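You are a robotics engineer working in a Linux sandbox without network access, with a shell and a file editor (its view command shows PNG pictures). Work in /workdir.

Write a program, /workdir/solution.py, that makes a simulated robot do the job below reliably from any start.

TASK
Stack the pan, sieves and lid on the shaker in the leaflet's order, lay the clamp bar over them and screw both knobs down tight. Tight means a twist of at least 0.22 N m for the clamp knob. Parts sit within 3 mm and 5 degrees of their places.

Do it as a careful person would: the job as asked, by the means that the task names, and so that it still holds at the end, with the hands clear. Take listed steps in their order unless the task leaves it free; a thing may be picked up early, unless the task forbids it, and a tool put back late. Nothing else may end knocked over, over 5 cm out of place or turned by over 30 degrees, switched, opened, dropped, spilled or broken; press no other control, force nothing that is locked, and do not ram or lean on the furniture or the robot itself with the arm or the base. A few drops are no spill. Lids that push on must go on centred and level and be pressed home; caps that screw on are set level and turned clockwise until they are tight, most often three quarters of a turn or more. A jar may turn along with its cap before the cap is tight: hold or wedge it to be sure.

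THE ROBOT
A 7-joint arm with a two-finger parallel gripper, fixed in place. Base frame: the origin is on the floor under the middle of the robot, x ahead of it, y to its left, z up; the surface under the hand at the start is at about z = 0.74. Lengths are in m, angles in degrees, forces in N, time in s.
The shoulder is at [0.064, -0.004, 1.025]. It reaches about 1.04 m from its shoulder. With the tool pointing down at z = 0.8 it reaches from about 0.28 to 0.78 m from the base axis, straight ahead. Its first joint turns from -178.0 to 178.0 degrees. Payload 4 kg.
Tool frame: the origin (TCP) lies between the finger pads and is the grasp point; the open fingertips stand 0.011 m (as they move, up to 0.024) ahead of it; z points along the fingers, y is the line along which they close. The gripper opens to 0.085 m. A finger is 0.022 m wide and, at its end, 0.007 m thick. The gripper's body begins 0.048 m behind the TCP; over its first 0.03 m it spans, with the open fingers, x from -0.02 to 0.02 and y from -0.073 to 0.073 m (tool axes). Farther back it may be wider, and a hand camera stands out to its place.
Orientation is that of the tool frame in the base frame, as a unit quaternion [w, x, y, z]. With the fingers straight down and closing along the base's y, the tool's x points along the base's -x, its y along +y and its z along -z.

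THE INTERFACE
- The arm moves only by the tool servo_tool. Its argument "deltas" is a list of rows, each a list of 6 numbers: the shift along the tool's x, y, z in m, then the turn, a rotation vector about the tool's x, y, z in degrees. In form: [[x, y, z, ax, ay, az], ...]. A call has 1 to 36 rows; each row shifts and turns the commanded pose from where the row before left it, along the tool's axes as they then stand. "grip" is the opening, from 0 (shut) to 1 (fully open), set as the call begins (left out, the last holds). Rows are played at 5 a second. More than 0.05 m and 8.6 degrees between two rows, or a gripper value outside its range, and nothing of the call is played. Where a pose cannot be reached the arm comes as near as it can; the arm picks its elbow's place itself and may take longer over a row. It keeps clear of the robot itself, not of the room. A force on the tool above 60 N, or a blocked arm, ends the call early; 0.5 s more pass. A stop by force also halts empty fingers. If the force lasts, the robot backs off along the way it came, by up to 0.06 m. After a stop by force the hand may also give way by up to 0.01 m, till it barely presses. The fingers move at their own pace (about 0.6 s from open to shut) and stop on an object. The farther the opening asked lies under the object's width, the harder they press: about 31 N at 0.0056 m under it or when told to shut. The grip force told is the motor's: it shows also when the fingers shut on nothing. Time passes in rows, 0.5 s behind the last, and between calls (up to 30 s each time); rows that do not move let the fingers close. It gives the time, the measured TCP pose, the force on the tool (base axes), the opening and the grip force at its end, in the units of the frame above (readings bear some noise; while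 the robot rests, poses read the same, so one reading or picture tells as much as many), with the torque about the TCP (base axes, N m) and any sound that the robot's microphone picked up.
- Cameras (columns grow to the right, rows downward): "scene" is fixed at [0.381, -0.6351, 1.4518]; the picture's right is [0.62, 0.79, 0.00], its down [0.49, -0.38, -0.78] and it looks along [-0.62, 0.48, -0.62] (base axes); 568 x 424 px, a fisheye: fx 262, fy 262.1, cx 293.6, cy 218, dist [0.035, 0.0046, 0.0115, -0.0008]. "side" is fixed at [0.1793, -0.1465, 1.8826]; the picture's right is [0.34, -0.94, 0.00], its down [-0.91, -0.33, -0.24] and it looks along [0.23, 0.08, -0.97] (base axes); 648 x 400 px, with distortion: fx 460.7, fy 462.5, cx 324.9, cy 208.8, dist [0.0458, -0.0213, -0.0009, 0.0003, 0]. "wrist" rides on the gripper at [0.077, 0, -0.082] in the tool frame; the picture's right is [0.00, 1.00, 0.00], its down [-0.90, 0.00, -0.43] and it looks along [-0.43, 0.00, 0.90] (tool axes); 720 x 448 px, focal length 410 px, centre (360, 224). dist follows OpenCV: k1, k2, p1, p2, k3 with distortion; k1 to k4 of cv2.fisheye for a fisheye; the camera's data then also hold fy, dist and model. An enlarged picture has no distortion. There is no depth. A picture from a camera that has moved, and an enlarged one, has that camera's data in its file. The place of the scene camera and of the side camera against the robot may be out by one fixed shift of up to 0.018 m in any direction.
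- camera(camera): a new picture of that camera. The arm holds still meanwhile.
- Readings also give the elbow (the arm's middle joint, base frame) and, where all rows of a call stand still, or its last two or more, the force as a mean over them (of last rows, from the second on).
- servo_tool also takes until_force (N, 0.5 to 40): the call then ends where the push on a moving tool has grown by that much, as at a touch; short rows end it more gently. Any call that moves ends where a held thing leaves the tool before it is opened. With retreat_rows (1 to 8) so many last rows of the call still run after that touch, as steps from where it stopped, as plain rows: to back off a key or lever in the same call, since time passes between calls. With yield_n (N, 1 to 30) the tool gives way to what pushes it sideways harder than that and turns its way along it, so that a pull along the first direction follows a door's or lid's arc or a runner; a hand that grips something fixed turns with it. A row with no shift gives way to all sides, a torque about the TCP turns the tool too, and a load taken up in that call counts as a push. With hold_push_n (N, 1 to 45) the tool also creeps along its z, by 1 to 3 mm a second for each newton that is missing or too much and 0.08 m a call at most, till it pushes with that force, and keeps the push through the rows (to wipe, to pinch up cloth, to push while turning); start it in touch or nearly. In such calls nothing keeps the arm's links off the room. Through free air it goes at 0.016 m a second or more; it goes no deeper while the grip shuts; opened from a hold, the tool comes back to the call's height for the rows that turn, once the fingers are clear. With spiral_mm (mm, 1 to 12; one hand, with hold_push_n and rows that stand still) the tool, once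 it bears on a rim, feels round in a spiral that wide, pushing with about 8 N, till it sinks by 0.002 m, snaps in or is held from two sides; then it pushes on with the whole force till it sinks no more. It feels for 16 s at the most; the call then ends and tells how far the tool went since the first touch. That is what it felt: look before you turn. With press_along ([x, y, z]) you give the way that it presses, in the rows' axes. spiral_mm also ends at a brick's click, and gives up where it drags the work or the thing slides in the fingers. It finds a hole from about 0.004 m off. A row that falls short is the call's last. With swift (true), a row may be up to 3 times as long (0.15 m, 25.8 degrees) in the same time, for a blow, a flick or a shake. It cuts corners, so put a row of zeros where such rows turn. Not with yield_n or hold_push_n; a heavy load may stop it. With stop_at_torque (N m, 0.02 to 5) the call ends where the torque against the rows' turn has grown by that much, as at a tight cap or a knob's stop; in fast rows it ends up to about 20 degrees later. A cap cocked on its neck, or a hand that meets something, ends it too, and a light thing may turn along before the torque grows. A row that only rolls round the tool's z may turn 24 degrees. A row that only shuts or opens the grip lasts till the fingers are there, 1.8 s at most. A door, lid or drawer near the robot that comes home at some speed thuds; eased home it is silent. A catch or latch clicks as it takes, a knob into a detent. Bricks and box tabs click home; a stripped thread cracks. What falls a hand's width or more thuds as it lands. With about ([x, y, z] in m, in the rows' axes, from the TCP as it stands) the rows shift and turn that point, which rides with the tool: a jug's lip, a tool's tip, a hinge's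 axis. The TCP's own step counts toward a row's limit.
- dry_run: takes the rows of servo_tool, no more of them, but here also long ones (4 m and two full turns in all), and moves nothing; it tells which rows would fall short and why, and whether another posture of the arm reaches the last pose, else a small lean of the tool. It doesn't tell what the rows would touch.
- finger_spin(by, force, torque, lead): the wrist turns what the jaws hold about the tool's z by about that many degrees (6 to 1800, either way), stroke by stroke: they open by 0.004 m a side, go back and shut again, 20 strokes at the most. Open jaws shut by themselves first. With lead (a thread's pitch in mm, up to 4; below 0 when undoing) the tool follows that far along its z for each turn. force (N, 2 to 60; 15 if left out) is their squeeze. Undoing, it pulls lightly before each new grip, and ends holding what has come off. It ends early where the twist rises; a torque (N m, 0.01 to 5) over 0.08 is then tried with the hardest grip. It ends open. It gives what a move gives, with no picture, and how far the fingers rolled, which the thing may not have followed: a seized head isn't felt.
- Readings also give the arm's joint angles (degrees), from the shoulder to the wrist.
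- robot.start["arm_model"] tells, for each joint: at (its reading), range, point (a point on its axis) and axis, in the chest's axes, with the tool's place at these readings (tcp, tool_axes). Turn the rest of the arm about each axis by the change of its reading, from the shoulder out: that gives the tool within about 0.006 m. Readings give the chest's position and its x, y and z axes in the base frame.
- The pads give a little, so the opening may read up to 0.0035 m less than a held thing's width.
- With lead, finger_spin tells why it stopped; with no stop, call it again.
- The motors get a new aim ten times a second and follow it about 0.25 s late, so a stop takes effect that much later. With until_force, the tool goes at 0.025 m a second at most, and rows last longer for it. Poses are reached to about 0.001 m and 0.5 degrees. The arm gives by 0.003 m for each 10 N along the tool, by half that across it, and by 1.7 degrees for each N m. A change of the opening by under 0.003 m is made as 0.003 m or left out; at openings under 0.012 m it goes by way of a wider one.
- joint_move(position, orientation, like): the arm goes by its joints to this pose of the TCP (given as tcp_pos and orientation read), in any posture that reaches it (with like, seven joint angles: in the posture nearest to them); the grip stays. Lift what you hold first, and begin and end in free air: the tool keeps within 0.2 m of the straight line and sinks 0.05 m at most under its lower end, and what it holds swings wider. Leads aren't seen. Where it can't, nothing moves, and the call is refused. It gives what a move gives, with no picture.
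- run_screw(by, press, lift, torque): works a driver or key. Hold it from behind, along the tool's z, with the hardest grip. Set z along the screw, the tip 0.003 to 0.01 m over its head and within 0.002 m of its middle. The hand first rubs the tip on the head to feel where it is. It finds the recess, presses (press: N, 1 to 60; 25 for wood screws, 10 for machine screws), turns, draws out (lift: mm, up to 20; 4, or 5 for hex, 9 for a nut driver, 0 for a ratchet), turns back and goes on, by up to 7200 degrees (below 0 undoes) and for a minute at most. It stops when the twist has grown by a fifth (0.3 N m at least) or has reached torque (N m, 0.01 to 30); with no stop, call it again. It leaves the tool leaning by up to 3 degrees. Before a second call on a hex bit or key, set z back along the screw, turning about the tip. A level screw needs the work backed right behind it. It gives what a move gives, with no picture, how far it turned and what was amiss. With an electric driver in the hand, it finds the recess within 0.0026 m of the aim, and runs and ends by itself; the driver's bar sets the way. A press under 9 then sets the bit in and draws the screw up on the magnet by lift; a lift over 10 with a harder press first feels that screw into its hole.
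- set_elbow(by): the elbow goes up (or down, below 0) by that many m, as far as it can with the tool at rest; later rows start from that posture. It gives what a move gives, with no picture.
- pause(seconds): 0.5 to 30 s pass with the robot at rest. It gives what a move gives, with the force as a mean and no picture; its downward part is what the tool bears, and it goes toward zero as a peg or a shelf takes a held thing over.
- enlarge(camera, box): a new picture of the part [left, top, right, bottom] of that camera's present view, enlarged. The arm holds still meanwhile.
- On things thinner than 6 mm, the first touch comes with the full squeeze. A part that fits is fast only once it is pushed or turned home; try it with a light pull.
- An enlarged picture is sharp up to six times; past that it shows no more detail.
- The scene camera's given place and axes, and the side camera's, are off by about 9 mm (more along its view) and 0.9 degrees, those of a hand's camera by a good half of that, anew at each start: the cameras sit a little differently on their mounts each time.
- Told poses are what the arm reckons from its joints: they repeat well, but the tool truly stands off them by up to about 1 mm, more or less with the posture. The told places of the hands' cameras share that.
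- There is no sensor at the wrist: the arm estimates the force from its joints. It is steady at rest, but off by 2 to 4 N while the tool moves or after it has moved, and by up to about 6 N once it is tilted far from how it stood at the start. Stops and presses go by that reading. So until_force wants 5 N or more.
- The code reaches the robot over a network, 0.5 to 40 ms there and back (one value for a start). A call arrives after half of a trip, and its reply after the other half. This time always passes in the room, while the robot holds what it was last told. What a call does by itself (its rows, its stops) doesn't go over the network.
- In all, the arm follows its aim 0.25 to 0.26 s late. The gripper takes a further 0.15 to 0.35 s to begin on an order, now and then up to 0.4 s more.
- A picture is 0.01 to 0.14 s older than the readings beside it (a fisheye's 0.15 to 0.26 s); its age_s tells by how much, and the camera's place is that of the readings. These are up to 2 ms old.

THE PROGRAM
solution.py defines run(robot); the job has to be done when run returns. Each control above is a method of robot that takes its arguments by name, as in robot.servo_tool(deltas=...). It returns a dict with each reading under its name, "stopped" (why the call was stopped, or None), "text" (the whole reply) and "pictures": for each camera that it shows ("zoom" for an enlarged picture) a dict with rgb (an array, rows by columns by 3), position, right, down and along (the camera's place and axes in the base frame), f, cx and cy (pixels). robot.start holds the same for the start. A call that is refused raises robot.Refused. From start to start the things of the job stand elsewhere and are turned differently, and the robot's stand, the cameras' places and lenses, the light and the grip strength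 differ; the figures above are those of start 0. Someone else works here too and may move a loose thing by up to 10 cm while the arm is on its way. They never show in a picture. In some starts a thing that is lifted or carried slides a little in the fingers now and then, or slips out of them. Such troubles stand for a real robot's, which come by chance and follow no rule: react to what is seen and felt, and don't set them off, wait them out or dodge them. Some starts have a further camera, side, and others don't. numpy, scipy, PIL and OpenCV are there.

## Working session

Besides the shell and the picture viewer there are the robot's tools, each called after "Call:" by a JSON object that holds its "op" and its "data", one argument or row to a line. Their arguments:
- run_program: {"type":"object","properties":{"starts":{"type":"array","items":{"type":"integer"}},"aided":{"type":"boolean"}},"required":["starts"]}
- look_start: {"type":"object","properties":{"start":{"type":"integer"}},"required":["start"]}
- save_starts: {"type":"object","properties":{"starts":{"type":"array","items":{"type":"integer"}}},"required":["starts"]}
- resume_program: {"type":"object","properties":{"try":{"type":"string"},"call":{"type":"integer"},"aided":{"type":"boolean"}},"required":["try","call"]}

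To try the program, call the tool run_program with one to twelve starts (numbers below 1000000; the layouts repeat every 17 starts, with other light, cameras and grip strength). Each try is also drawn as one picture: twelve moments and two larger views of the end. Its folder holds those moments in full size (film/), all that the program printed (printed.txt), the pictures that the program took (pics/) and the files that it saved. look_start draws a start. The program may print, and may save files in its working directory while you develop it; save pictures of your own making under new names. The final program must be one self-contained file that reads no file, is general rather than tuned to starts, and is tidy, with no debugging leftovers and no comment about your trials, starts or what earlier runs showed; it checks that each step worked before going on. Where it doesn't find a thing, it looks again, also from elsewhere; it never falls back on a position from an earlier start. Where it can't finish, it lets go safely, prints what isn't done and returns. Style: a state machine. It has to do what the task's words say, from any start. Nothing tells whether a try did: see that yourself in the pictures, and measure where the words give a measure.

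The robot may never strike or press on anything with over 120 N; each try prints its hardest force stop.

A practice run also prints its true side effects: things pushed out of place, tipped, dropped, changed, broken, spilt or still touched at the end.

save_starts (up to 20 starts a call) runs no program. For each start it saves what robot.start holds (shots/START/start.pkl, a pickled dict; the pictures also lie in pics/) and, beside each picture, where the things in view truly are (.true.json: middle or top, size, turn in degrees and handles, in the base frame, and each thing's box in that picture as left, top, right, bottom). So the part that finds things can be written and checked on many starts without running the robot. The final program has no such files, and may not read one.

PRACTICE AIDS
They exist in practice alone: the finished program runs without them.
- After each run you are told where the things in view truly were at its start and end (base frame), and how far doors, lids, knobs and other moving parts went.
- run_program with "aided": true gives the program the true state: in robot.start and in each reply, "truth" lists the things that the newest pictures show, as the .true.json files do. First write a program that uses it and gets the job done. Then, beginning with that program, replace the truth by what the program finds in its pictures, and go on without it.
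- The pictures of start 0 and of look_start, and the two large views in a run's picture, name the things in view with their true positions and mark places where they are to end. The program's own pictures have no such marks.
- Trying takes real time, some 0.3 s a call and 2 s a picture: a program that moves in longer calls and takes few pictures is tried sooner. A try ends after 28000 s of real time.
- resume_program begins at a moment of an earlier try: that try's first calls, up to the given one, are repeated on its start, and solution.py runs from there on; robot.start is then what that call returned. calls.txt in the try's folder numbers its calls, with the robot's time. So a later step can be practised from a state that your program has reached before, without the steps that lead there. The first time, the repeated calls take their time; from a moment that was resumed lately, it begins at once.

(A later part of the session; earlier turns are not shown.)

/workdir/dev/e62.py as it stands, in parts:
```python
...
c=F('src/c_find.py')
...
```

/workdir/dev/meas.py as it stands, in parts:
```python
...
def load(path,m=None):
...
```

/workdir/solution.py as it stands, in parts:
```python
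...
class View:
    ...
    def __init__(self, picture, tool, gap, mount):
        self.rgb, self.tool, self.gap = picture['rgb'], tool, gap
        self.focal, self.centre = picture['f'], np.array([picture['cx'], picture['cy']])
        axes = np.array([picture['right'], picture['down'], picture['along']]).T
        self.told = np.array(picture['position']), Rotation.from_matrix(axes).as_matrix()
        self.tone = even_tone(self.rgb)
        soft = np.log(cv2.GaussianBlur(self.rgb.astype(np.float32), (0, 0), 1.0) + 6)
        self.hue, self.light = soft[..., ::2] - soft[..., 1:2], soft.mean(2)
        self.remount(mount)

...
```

Call:
{"op": "run_program", "data": {
  "starts": [5003,5004,5005,5006,5007,5008,5009,5010,5011,5012,5013,5014]
}}

```text
start 5003: the program ran to its end; ended at 972 s after 306 calls; force stops 0; side effects: none; picture: runs/045_start5003/film.png
truly, at the start (base frame, m): catch pan middle [0.725, 0.11, 0.752], turned -81.0 degrees; purple sieve middle [0.59, 0.1, 0.752], turned 83.0 degrees; blue sieve middle [0.446, -0.09, 0.752], turned -177.0 degrees; green sieve middle [0.727, 0.245, 0.752], turned -78.0 degrees; yellow sieve middle [0.502, -0.477, 0.752], turned 45.0 degrees; orange sieve middle [0.746, -0.035, 0.752], turned 115.0 degrees; red sieve middle [0.801, -0.438, 0.752], turned -119.0 degrees; white sieve middle [0.435, 0.036, 0.752], turned 34.0 degrees; sieve lid middle [0.586, -0.354, 0.754], turned -78.0 degrees; clamp bar middle [0.785, -0.232, 0.746], turned -92.0 degrees; clamp knob middle [0.433, -0.203, 0.75], turned -63.0 degrees; clamp knob middle [0.579, 0.261, 0.75], turned -163.0 degrees
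truly, at the end (base frame, m): catch pan middle [0.591, -0.1, 0.808], turned 170.0 degrees; purple sieve middle [0.591, -0.101, 0.826], turned -14.0 degrees; blue sieve middle [0.592, -0.101, 0.844], turned 82.0 degrees; green sieve middle [0.591, -0.101, 0.862], turned -179.0 degrees; yellow sieve middle [0.591, -0.101, 0.88], turned 27.0 degrees; orange sieve middle [0.591, -0.101, 0.898], turned 77.0 degrees; red sieve middle [0.591, -0.101, 0.916], turned -118.0 degrees; white sieve middle [0.591, -0.1, 0.934], turned -10.0 degrees; sieve lid middle [0.591, -0.1, 0.953], turned -54.0 degrees; clamp bar middle [0.59, -0.099, 0.957], turned -89.0 degrees; clamp knob middle [0.59, -0.175, 0.973], turned -114.0 degrees; clamp knob middle [0.59, -0.025, 0.973], turned 143.0 degrees

start 5004: the program ran to its end; ended at 1104 s after 367 calls; force stops 0; side effects: none; picture: runs/045_start5004/film.png
truly, at the start (base frame, m): catch pan middle [0.669, 0.069, 0.752], turned -155.0 degrees; purple sieve middle [0.43, 0.131, 0.752], turned 51.0 degrees; blue sieve middle [0.761, -0.168, 0.752], turned 161.0 degrees; green sieve middle [0.706, 0.225, 0.752], turned 116.0 degrees; yellow sieve middle [0.446, -0.572, 0.752], turned 32.0 degrees; orange sieve middle [0.543, 0.269, 0.752], turned -98.0 degrees; red sieve middle [0.572, -0.448, 0.752], turned 178.0 degrees; white sieve middle [0.406, -0.033, 0.752], turned -11.0 degrees; sieve lid middle [0.687, -0.313, 0.754], turned 108.0 degrees; clamp bar middle [0.66, -0.108, 0.746], turned -88.0 degrees; clamp knob middle [0.368, -0.343, 0.75], turned -104.0 degrees; clamp knob middle [0.412, -0.256, 0.75], turned 33.0 degrees
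truly, at the end (base frame, m): catch pan middle [0.54, -0.151, 0.808], turned 138.0 degrees; purple sieve middle [0.54, -0.151, 0.826], turned -57.0 degrees; blue sieve middle [0.54, -0.151, 0.844], turned 71.0 degrees; green sieve middle [0.54, -0.15, 0.862], turned 19.0 degrees; yellow sieve middle [0.541, -0.15, 0.88], turned 23.0 degrees; orange sieve middle [0.541, -0.151, 0.898], turned -169.0 degrees; red sieve middle [0.54, -0.15, 0.916], turned 166.0 degrees; white sieve middle [0.54, -0.15, 0.934], turned -38.0 degrees; sieve lid middle [0.54, -0.15, 0.953], turned 115.0 degrees; clamp bar middle [0.54, -0.151, 0.957], turned -89.0 degrees; clamp knob middle [0.54, -0.075, 0.973], turned -109.0 degrees; clamp knob middle [0.54, -0.225, 0.973], turned -2.0 degrees
Setback in PICK: stopped in row 4: the held thing left the tool
Setback in CARRY: stopped in row 7: the held thing left the tool
Setback in CARRY: stopped in row 5: the held thing left the tool

start 5005: the program ran to its end; ended at 983 s after 318 calls; force stops 0; side effects: none; picture: runs/045_start5005/film.png
truly, at the start (base frame, m): catch pan middle [0.55, -0.073, 0.752], turned 80.0 degrees; purple sieve middle [0.475, 0.144, 0.752], turned -134.0 degrees; blue sieve middle [0.432, -0.468, 0.752], turned -167.0 degrees; green sieve middle [0.592, 0.065, 0.752], turned 5.0 degrees; yellow sieve middle [0.318, -0.381, 0.752], turned 16.0 degrees; orange sieve middle [0.502, 0.313, 0.752], turned 15.0 degrees; red sieve middle [0.574, -0.442, 0.752], turned -96.0 degrees; white sieve middle [0.289, -0.1, 0.752], turned -34.0 degrees; sieve lid middle [0.481, -0.316, 0.754], turned -20.0 degrees; clamp bar middle [0.654, -0.24, 0.746], turned 86.0 degrees; clamp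 knob middle [0.36, -0.293, 0.75], turned -179.0 degrees; clamp knob middle [0.368, 0.156, 0.75], turned 66.0 degrees
truly, at the end (base frame, m): catch pan middle [0.441, -0.1, 0.808], turned 39.0 degrees; purple sieve middle [0.441, -0.101, 0.826], turned 123.0 degrees; blue sieve middle [0.441, -0.101, 0.844], turned 157.0 degrees; green sieve middle [0.441, -0.1, 0.862], turned -75.0 degrees; yellow sieve middle [0.441, -0.099, 0.88], turned 9.0 degrees; orange sieve middle [0.441, -0.1, 0.898], turned -64.0 degrees; red sieve middle [0.441, -0.101, 0.916], turned -96.0 degrees; white sieve middle [0.441, -0.101, 0.934], turned -41.0 degrees; sieve lid middle [0.441, -0.1, 0.953], turned 3.0 degrees; clamp bar middle [0.44, -0.1, 0.957], turned 90.0 degrees; clamp knob middle [0.44, -0.175, 0.973], turned 179.0 degrees; clamp knob middle [0.44, -0.025, 0.973], turned 15.0 degrees
Setback in PICK: the green sieve is not gripped

start 5006: the program ran to its end; ended at 1027 s after 334 calls; force stops 0; side effects: none; picture: runs/045_start5006/film.png
truly, at the start (base frame, m): catch pan middle [0.685, 0.105, 0.752], turned -91.0 degrees; purple sieve middle [0.419, 0.066, 0.752], turned -32.0 degrees; blue sieve middle [0.672, -0.388, 0.752], turned -2.0 degrees; green sieve middle [0.44, 0.355, 0.752], turned 166.0 degrees; yellow sieve middle [0.403, -0.373, 0.752], turned -117.0 degrees; orange sieve middle [0.593, 0.3, 0.752], turned 1.0 degrees; red sieve middle [0.762, -0.153, 0.752], turned -21.0 degrees; white sieve middle [0.477, 0.236, 0.752], turned -20.0 degrees; sieve lid middle [0.523, -0.405, 0.754], turned -1.0 degrees; clamp bar middle [0.647, -0.191, 0.746], turned 91.0 degrees; clamp knob middle [0.482, -0.286, 0.75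], turned -5.0 degrees; clamp knob middle [0.59, 0.19, 0.75], turned -153.0 degrees
truly, at the end (base frame, m): catch pan middle [0.54, -0.001, 0.808], turned -43.0 degrees; purple sieve middle [0.54, 0.0, 0.826], turned -129.0 degrees; blue sieve middle [0.541, 0.0, 0.844], turned 129.0 degrees; green sieve middle [0.54, 0.0, 0.862], turned -158.0 degrees; yellow sieve middle [0.54, 0.0, 0.88], turned -3.0 degrees; orange sieve middle [0.54, -0.001, 0.898], turned 13.0 degrees; red sieve middle [0.54, 0.0, 0.916], turned 16.0 degrees; white sieve middle [0.541, -0.001, 0.934], turned -14.0 degrees; sieve lid middle [0.541, -0.001, 0.953], turned 41.0 degrees; clamp bar middle [0.541, -0.001, 0.957], turned 90.0 degrees; clamp knob middle [0.54, 0.075, 0.973], turned -44.0 degrees; clamp knob middle [0.54, -0.075, 0.973], turned 125.0 degrees
Setback in PICK: stopped in row 6: the held thing left the tool

start 5007: the program ran to its end; ended at 983 s after 319 calls; force stops 0; side effects: none; picture: runs/045_start5007/film.png
truly, at the start (base frame, m): catch pan middle [0.476, -0.022, 0.752], turned 82.0 degrees; purple sieve middle [0.314, 0.152, 0.752], turned -75.0 degrees; blue sieve middle [0.545, -0.331, 0.752], turned 168.0 degrees; green sieve middle [0.536, 0.166, 0.752], turned 94.0 degrees; yellow sieve middle [0.308, -0.609, 0.752], turned -162.0 degrees; orange sieve middle [0.429, 0.137, 0.752], turned -94.0 degrees; red sieve middle [0.514, -0.58, 0.752], turned 65.0 degrees; white sieve middle [0.304, -0.274, 0.752], turned -91.0 degrees; sieve lid middle [0.326, -0.457, 0.754], turned -65.0 degrees; clamp bar middle [0.654, -0.214, 0.746], turned 10.0 degrees; clamp knob middle [0.541, -0.461, 0.75], turned -23.0 degrees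; clamp knob middle [0.294, 0.017, 0.75], turned -70.0 degrees; leaflet middle [0.72, 0.167, 0.873], turned -96.0 degrees
truly, at the end (base frame, m): catch pan middle [0.441, -0.2, 0.808], turned 29.0 degrees; purple sieve middle [0.441, -0.201, 0.826], turned 168.0 degrees; blue sieve middle [0.441, -0.201, 0.844], turned 114.0 degrees; green sieve middle [0.441, -0.2, 0.862], turned -4.0 degrees; yellow sieve middle [0.441, -0.2, 0.88], turned -173.0 degrees; orange sieve middle [0.441, -0.201, 0.898], turned -154.0 degrees; red sieve middle [0.441, -0.201, 0.916], turned 118.0 degrees; white sieve middle [0.44, -0.201, 0.934], turned -79.0 degrees; sieve lid middle [0.441, -0.2, 0.953], turned -35.0 degrees; clamp bar middle [0.439, -0.201, 0.957], turned -90.0 degrees; clamp knob middle [0.44, -0.275, 0.973], turned -91.0 degrees; clamp knob middle [0.44, -0.125, 0.973], turned -132.0 degrees

start 5008: the program ran to its end; ended at 957 s after 311 calls; force stops 0; side effects: none; picture: runs/045_start5008/film.png
truly, at the start (base frame, m): catch pan middle [0.455, 0.161, 0.752], turned 74.0 degrees; purple sieve middle [0.578, 0.228, 0.752], turned -109.0 degrees; blue sieve middle [0.582, -0.246, 0.752], turned 77.0 degrees; green sieve middle [0.718, -0.046, 0.752], turned -71.0 degrees; yellow sieve middle [0.379, -0.455, 0.752], turned -148.0 degrees; orange sieve middle [0.612, 0.394, 0.752], turned 150.0 degrees; red sieve middle [0.717, -0.45, 0.752], turned -39.0 degrees; white sieve middle [0.389, -0.133, 0.752], turned -34.0 degrees; sieve lid middle [0.577, -0.439, 0.754], turned 143.0 degrees; clamp bar middle [0.726, -0.215, 0.746], turned 43.0 degrees; clamp knob middle [0.44, -0.241, 0.75], turned 3.0 degrees; clamp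 knob middle [0.447, 0.254, 0.75], turned 52.0 degrees
truly, at the end (base frame, m): catch pan middle [0.541, -0.05, 0.808], turned -22.0 degrees; purple sieve middle [0.541, -0.05, 0.826], turned 146.0 degrees; blue sieve middle [0.541, -0.05, 0.844], turned 17.0 degrees; green sieve middle [0.541, -0.05, 0.862], turned -149.0 degrees; yellow sieve middle [0.541, -0.05, 0.88], turned -176.0 degrees; orange sieve middle [0.541, -0.05, 0.898], turned 72.0 degrees; red sieve middle [0.541, -0.05, 0.916], turned -37.0 degrees; white sieve middle [0.54, -0.05, 0.934], turned -45.0 degrees; sieve lid middle [0.54, -0.049, 0.953], turned -178.0 degrees; clamp bar middle [0.54, -0.051, 0.957], turned -90.0 degrees; clamp knob middle [0.54, -0.125, 0.973], turned 3.0 degrees; clamp knob middle [0.54, 0.025, 0.973], turned -39.0 degrees

start 5009: the program ran to its end; ended at 970 s after 311 calls; force stops 0; side effects: none; picture: runs/045_start5009/film.png
truly, at the start (base frame, m): catch pan middle [0.619, 0.032, 0.752], turned 48.0 degrees; purple sieve middle [0.328, 0.254, 0.752], turned 43.0 degrees; blue sieve middle [0.741, -0.126, 0.752], turned -157.0 degrees; green sieve middle [0.61, 0.212, 0.752], turned -74.0 degrees; yellow sieve middle [0.372, -0.558, 0.752], turned -80.0 degrees; orange sieve middle [0.473, 0.137, 0.752], turned 73.0 degrees; red sieve middle [0.76, -0.259, 0.752], turned -103.0 degrees; white sieve middle [0.358, 0.083, 0.752], turned -173.0 degrees; sieve lid middle [0.4, -0.285, 0.754], turned 157.0 degrees; clamp bar middle [0.599, -0.313, 0.746], turned -78.0 degrees; clamp knob middle [0.355, -0.187, 0.75], turned -28.0 degrees; clamp knob middle [0.645, -0.152, 0.75], turned -69.0 degrees
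truly, at the end (base frame, m): catch pan middle [0.491, -0.15, 0.808], turned -13.0 degrees; purple sieve middle [0.491, -0.151, 0.826], turned -89.0 degrees; blue sieve middle [0.491, -0.15, 0.844], turned 125.0 degrees; green sieve middle [0.491, -0.15, 0.862], turned -175.0 degrees; yellow sieve middle [0.491, -0.15, 0.88], turned -87.0 degrees; orange sieve middle [0.491, -0.15, 0.898], turned 14.0 degrees; red sieve middle [0.49, -0.15, 0.916], turned -60.0 degrees; white sieve middle [0.49, -0.15, 0.934], turned 133.0 degrees; sieve lid middle [0.49, -0.149, 0.953], turned -118.0 degrees; clamp bar middle [0.489, -0.151, 0.957], turned -90.0 degrees; clamp knob middle [0.49, -0.075, 0.973], turned -59.0 degrees; clamp knob middle [0.49, -0.225, 0.973], turned -138.0 degrees

start 5010: the program ran to its end; ended at 1028 s after 336 calls; force stops 0; side effects: none; picture: runs/045_start5010/film.png
truly, at the start (base frame, m): catch pan middle [0.556, 0.107, 0.752], turned -143.0 degrees; purple sieve middle [0.229, -0.082, 0.752], turned 81.0 degrees; blue sieve middle [0.482, -0.305, 0.752], turned -117.0 degrees; green sieve middle [0.534, 0.236, 0.752], turned -100.0 degrees; yellow sieve middle [0.258, -0.377, 0.752], turned -148.0 degrees; orange sieve middle [0.294, 0.166, 0.752], turned -91.0 degrees; red sieve middle [0.662, -0.206, 0.752], turned -14.0 degrees; white sieve middle [0.336, 0.048, 0.752], turned -71.0 degrees; sieve lid middle [0.392, -0.429, 0.754], turned -70.0 degrees; clamp bar middle [0.566, -0.505, 0.746], turned -170.0 degrees; clamp knob middle [0.263, -0.235, 0.75], turned 154.0 degrees; clamp knob middle [0.534, -0.18, 0.75], turned -164.0 degrees
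truly, at the end (base frame, m): catch pan middle [0.39, -0.151, 0.808], turned 144.0 degrees; purple sieve middle [0.39, -0.151, 0.826], turned 27.0 degrees; blue sieve middle [0.391, -0.151, 0.844], turned -165.0 degrees; green sieve middle [0.391, -0.151, 0.862], turned 136.0 degrees; yellow sieve middle [0.391, -0.151, 0.88], turned -148.0 degrees; orange sieve middle [0.391, -0.151, 0.898], turned -180.0 degrees; red sieve middle [0.39, -0.151, 0.916], turned -39.0 degrees; white sieve middle [0.39, -0.15, 0.934], turned -149.0 degrees; sieve lid middle [0.39, -0.151, 0.953], turned -40.0 degrees; clamp bar middle [0.389, -0.151, 0.957], turned 90.0 degrees; clamp knob middle [0.39, -0.075, 0.973], turned -122.0 degrees; clamp knob middle [0.39, -0.225, 0.973], turned 152.0 degrees
Setback in CARRY: stopped in row 10: the held thing left the tool

start 5011: the program ran to its end; ended at 1029 s after 325 calls; force stops 0; side effects: none; picture: runs/045_start5011/film.png
truly, at the start (base frame, m): catch pan middle [0.525, 0.371, 0.752], turned 103.0 degrees; purple sieve middle [0.222, 0.029, 0.752], turned -12.0 degrees; blue sieve middle [0.282, -0.202, 0.752], turned 176.0 degrees; green sieve middle [0.314, 0.154, 0.752], turned -7.0 degrees; yellow sieve middle [0.292, -0.329, 0.752], turned -138.0 degrees; orange sieve middle [0.365, 0.262, 0.752], turned -102.0 degrees; red sieve middle [0.557, -0.43, 0.752], turned 127.0 degrees; white sieve middle [0.246, 0.281, 0.752], turned 157.0 degrees; sieve lid middle [0.389, -0.449, 0.754], turned 96.0 degrees; clamp bar middle [0.569, -0.24, 0.746], turned -86.0 degrees; clamp knob middle [0.184, -0.169, 0.75], turned -175.0 degrees; clamp knob middle [0.502, 0.084, 0.75], turned 78.0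 degrees
truly, at the end (base frame, m): catch pan middle [0.39, -0.001, 0.808], turned 2.0 degrees; purple sieve middle [0.391, -0.001, 0.826], turned -72.0 degrees; blue sieve middle [0.39, -0.001, 0.844], turned 132.0 degrees; green sieve middle [0.391, -0.001, 0.862], turned -118.0 degrees; yellow sieve middle [0.39, -0.001, 0.88], turned -170.0 degrees; orange sieve middle [0.39, -0.001, 0.898], turned -102.0 degrees; red sieve middle [0.389, -0.001, 0.916], turned 127.0 degrees; white sieve middle [0.39, -0.001, 0.934], turned 68.0 degrees; sieve lid middle [0.39, -0.001, 0.953], turned 150.0 degrees; clamp bar middle [0.39, 0.0, 0.957], turned 90.0 degrees; clamp knob middle [0.39, -0.075, 0.973], turned 176.0 degrees; clamp knob middle [0.39, 0.075, 0.973], turned 21.0 degrees
Setback in PICK: the yellow sieve is not gripped

start 5012: the program ran to its end; ended at 1032 s after 329 calls; force stops 0; side effects: none; picture: runs/045_start5012/film.png
truly, at the start (base frame, m): catch pan middle [0.373, 0.401, 0.752], turned 83.0 degrees; purple sieve middle [0.246, 0.321, 0.752], turned 46.0 degrees; blue sieve middle [0.673, -0.268, 0.752], turned 89.0 degrees; green sieve middle [0.53, 0.268, 0.752], turned -130.0 degrees; yellow sieve middle [0.475, -0.203, 0.752], turned -89.0 degrees; orange sieve middle [0.399, 0.163, 0.752], turned -103.0 degrees; red sieve middle [0.43, -0.429, 0.752], turned -121.0 degrees; white sieve middle [0.256, 0.087, 0.752], turned -20.0 degrees; sieve lid middle [0.308, -0.372, 0.754], turned 90.0 degrees; clamp bar middle [0.6, -0.025, 0.746], turned -137.0 degrees; clamp knob middle [0.626, -0.15, 0.75], turned -135.0 degrees; clamp knob middle [0.239, 0.209, 0.75], turned 96.0 degrees
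truly, at the end (base frame, m): catch pan middle [0.391, -0.051, 0.808], turned -33.0 degrees; purple sieve middle [0.39, -0.05, 0.826], turned -99.0 degrees; blue sieve middle [0.39, -0.05, 0.844], turned 16.0 degrees; green sieve middle [0.39, -0.05, 0.862], turned 121.0 degrees; yellow sieve middle [0.391, -0.05, 0.88], turned -131.0 degrees; orange sieve middle [0.39, -0.05, 0.898], turned -168.0 degrees; red sieve middle [0.391, -0.05, 0.916], turned -114.0 degrees; white sieve middle [0.39, -0.05, 0.934], turned -94.0 degrees; sieve lid middle [0.389, -0.05, 0.953], turned 138.0 degrees; clamp bar middle [0.389, -0.051, 0.957], turned 90.0 degrees; clamp knob middle [0.39, 0.025, 0.973], turned -154.0 degrees; clamp knob middle [0.39, -0.125, 0.973], turned -4.0 degrees
Setback in PICK: the purple sieve is not gripped

start 5013: the program ran to its end; ended at 972 s after 306 calls; force stops 0; side effects: none; picture: runs/045_start5013/film.png
truly, at the start (base frame, m): catch pan middle [0.605, 0.136, 0.752], turned 54.0 degrees; purple sieve middle [0.341, 0.398, 0.752], turned 17.0 degrees; blue sieve middle [0.468, -0.235, 0.752], turned 43.0 degrees; green sieve middle [0.531, 0.313, 0.752], turned -114.0 degrees; yellow sieve middle [0.598, -0.234, 0.752], turned -86.0 degrees; orange sieve middle [0.342, 0.052, 0.752], turned 139.0 degrees; red sieve middle [0.778, -0.202, 0.752], turned -67.0 degrees; white sieve middle [0.391, 0.231, 0.752], turned 41.0 degrees; sieve lid middle [0.47, -0.42, 0.754], turned -12.0 degrees; clamp bar middle [0.738, -0.013, 0.746], turned -180.0 degrees; clamp knob middle [0.363, -0.148, 0.75], turned 87.0 degrees; clamp knob middle [0.65, 0.242, 0.75], turned -85.0 degrees
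truly, at the end (base frame, m): catch pan middle [0.491, 0.0, 0.808], turned -20.0 degrees; purple sieve middle [0.491, 0.0, 0.826], turned 47.0 degrees; blue sieve middle [0.491, 0.0, 0.844], turned 155.0 degrees; green sieve middle [0.491, -0.001, 0.862], turned 131.0 degrees; yellow sieve middle [0.491, 0.0, 0.88], turned 3.0 degrees; orange sieve middle [0.491, 0.0, 0.898], turned -173.0 degrees; red sieve middle [0.49, 0.0, 0.916], turned -74.0 degrees; white sieve middle [0.49, 0.0, 0.934], turned 38.0 degrees; sieve lid middle [0.49, 0.0, 0.953], turned 35.0 degrees; clamp bar middle [0.491, 0.0, 0.957], turned -90.0 degrees; clamp knob middle [0.49, 0.075, 0.973], turned 99.0 degrees; clamp knob middle [0.49, -0.075, 0.973], turned -165.0 degrees

start 5014: the program ran to its end; ended at 1010 s after 321 calls; force stops 0; side effects: none; picture: runs/045_start5014/film.png
truly, at the start (base frame, m): catch pan middle [0.59, 0.15, 0.752], turned 12.0 degrees; purple sieve middle [0.386, 0.25, 0.752], turned -176.0 degrees; blue sieve middle [0.755, -0.245, 0.752], turned -19.0 degrees; green sieve middle [0.524, 0.303, 0.752], turned -147.0 degrees; yellow sieve middle [0.367, -0.412, 0.752], turned -98.0 degrees; orange sieve middle [0.416, 0.133, 0.752], turned -95.0 degrees; red sieve middle [0.752, -0.378, 0.752], turned -25.0 degrees; white sieve middle [0.33, 0.02, 0.752], turned -10.0 degrees; sieve lid middle [0.44, -0.271, 0.754], turned 103.0 degrees; clamp bar middle [0.698, -0.06, 0.746], turned 67.0 degrees; clamp knob middle [0.321, -0.19, 0.75], turned 38.0 degrees; clamp knob middle [0.302, -0.125, 0.75], turned 49.0 degrees
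truly, at the end (base frame, m): catch pan middle [0.441, -0.05, 0.808], turned -58.0 degrees; purple sieve middle [0.441, -0.05, 0.826], turned 58.0 degrees; blue sieve middle [0.441, -0.05, 0.844], turned -132.0 degrees; green sieve middle [0.44, -0.05, 0.862], turned 99.0 degrees; yellow sieve middle [0.44, -0.049, 0.88], turned -110.0 degrees; orange sieve middle [0.44, -0.05, 0.898], turned -155.0 degrees; red sieve middle [0.44, -0.049, 0.916], turned -18.0 degrees; white sieve middle [0.44, -0.049, 0.934], turned -80.0 degrees; sieve lid middle [0.441, -0.05, 0.953], turned 133.0 degrees; clamp bar middle [0.439, -0.051, 0.957], turned -90.0 degrees; clamp knob middle [0.44, -0.125, 0.973], turned 68.0 degrees; clamp knob middle [0.44, 0.025, 0.973], turned -27.0 degrees
Setback in PICK: the bar is not gripped
```

```bash
cd /workdir && cmp solution.py runs/045_start5014/solution.py && cmp solution.py runs/044_start179/solution.py && echo same-file && python3 - <<'E'
import cv2,glob,json,numpy as np
rows=[]
def pics(run): return [f for f in sorted(glob.glob(f'runs/{run}/pics/*_wrist.png'))][1:]
for run in ['044_start183','044_start184','045_start5005','045_start5011','045_start5012','045_start5014','045_start5004','045_start5006','045_start5010']:
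    calls=[l.split() for l in open(f'runs/{run}/calls.txt')]
    cams=[int(c[0]) for c in calls if c[3].startswith('cam')]; fs=pics(run); assert len(cams)==len(fs),(len(cams),len(fs))
    for i in range(12,len(cams)-3):
        if cams[i+1]-cams[i]<=3 and cams[i+2]-cams[i+1]<=3 and cams[i]-cams[i-1]>3:
            ims=[]
            for k in (i-1,i,i+1,i+3):
                im=cv2.resize(cv2.imread(fs[k]),(240,150)); cv2.putText(im,f'{run[9:]}/{cams[k]}',(3,13),0,0.45,(0,255,255),1); ims.append(im)
            rows.append(np.hstack(ims))
            a,b=(json.load(open(fs[k][:-3]+'json'))['position'] for k in (i-1,i+3))
            print(run,cams[i],'camera before/after: %.0f mm apart'%(1e3*np.linalg.norm(np.subtract(a,b)[:2])))
if len(rows)%2: rows.append(np.zeros_like(rows[0]))
h=len(rows)//2
cv2.imwrite('/tmp/setbacks2.png',np.hstack([np.vstack(rows[:h]),np.vstack(rows[h:])]))
a=cv2.imread(pics('045_start5007')[10]); b=cv2.imread(sorted(glob.glob('runs/045_start5007/film/*'))[-1])
cv2.imwrite('/tmp/end5007.png',np.hstack([a,cv2.resize(b,(int(b.shape[1]*448/b.shape[0]),448))]))
E
```

```text
same-file
044_start183 95 camera before/after: 110 mm apart
044_start184 201 camera before/after: 99 mm apart
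045_start5005 97 camera before/after: 57 mm apart
045_start5011 117 camera before/after: 139 mm apart
045_start5012 56 camera before/after: 84 mm apart
045_start5014 225 camera before/after: 71 mm apart
045_start5004 36 camera before/after: 13 mm apart
045_start5004 180 camera before/after: 101 mm apart
045_start5004 200 camera before/after: 23 mm apart
045_start5006 76 camera before/after: 111 mm apart
045_start5010 99 camera before/after: 169 mm apart
```

View /tmp/setbacks2.png

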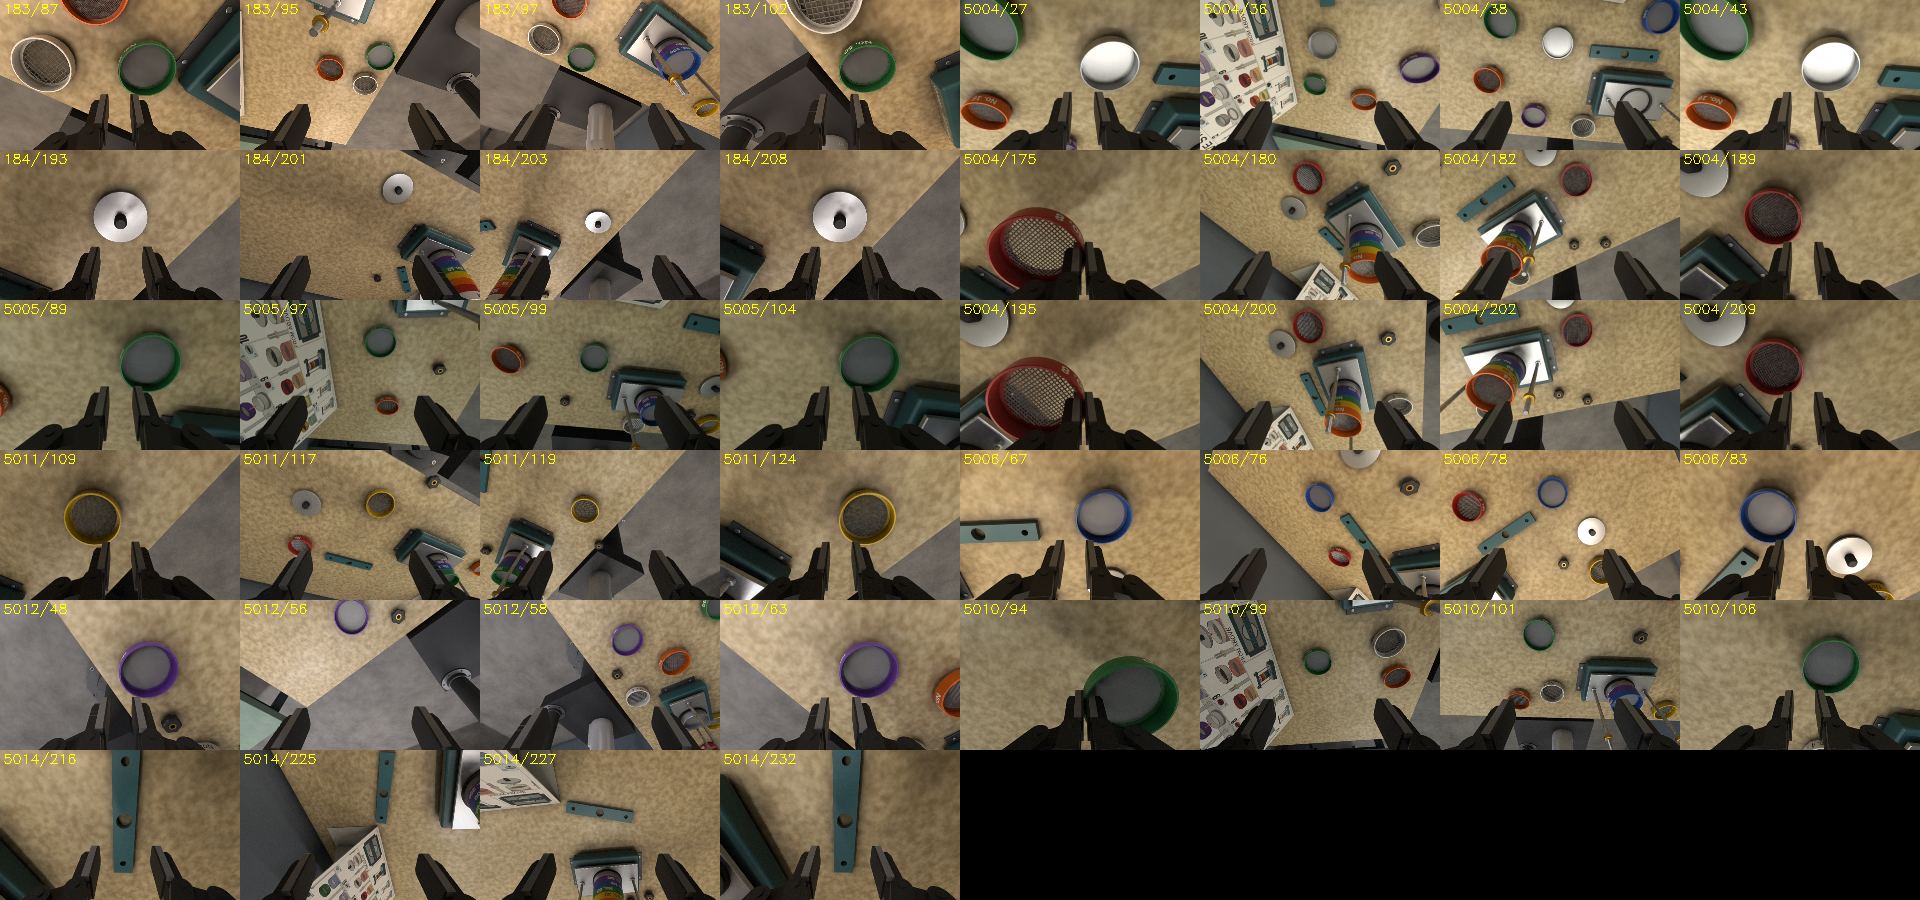

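View /tmp/end5007.png

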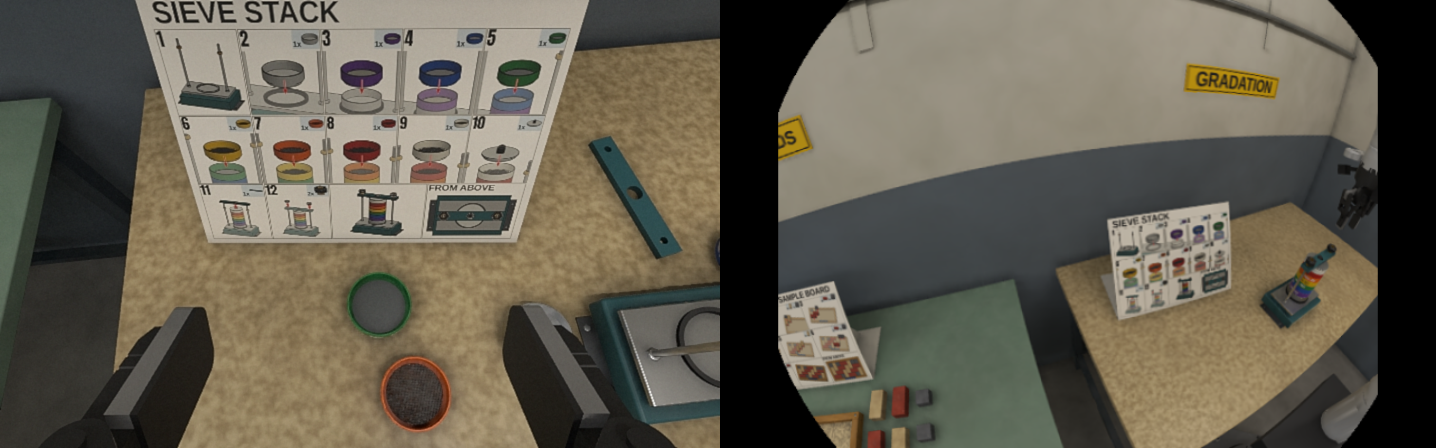

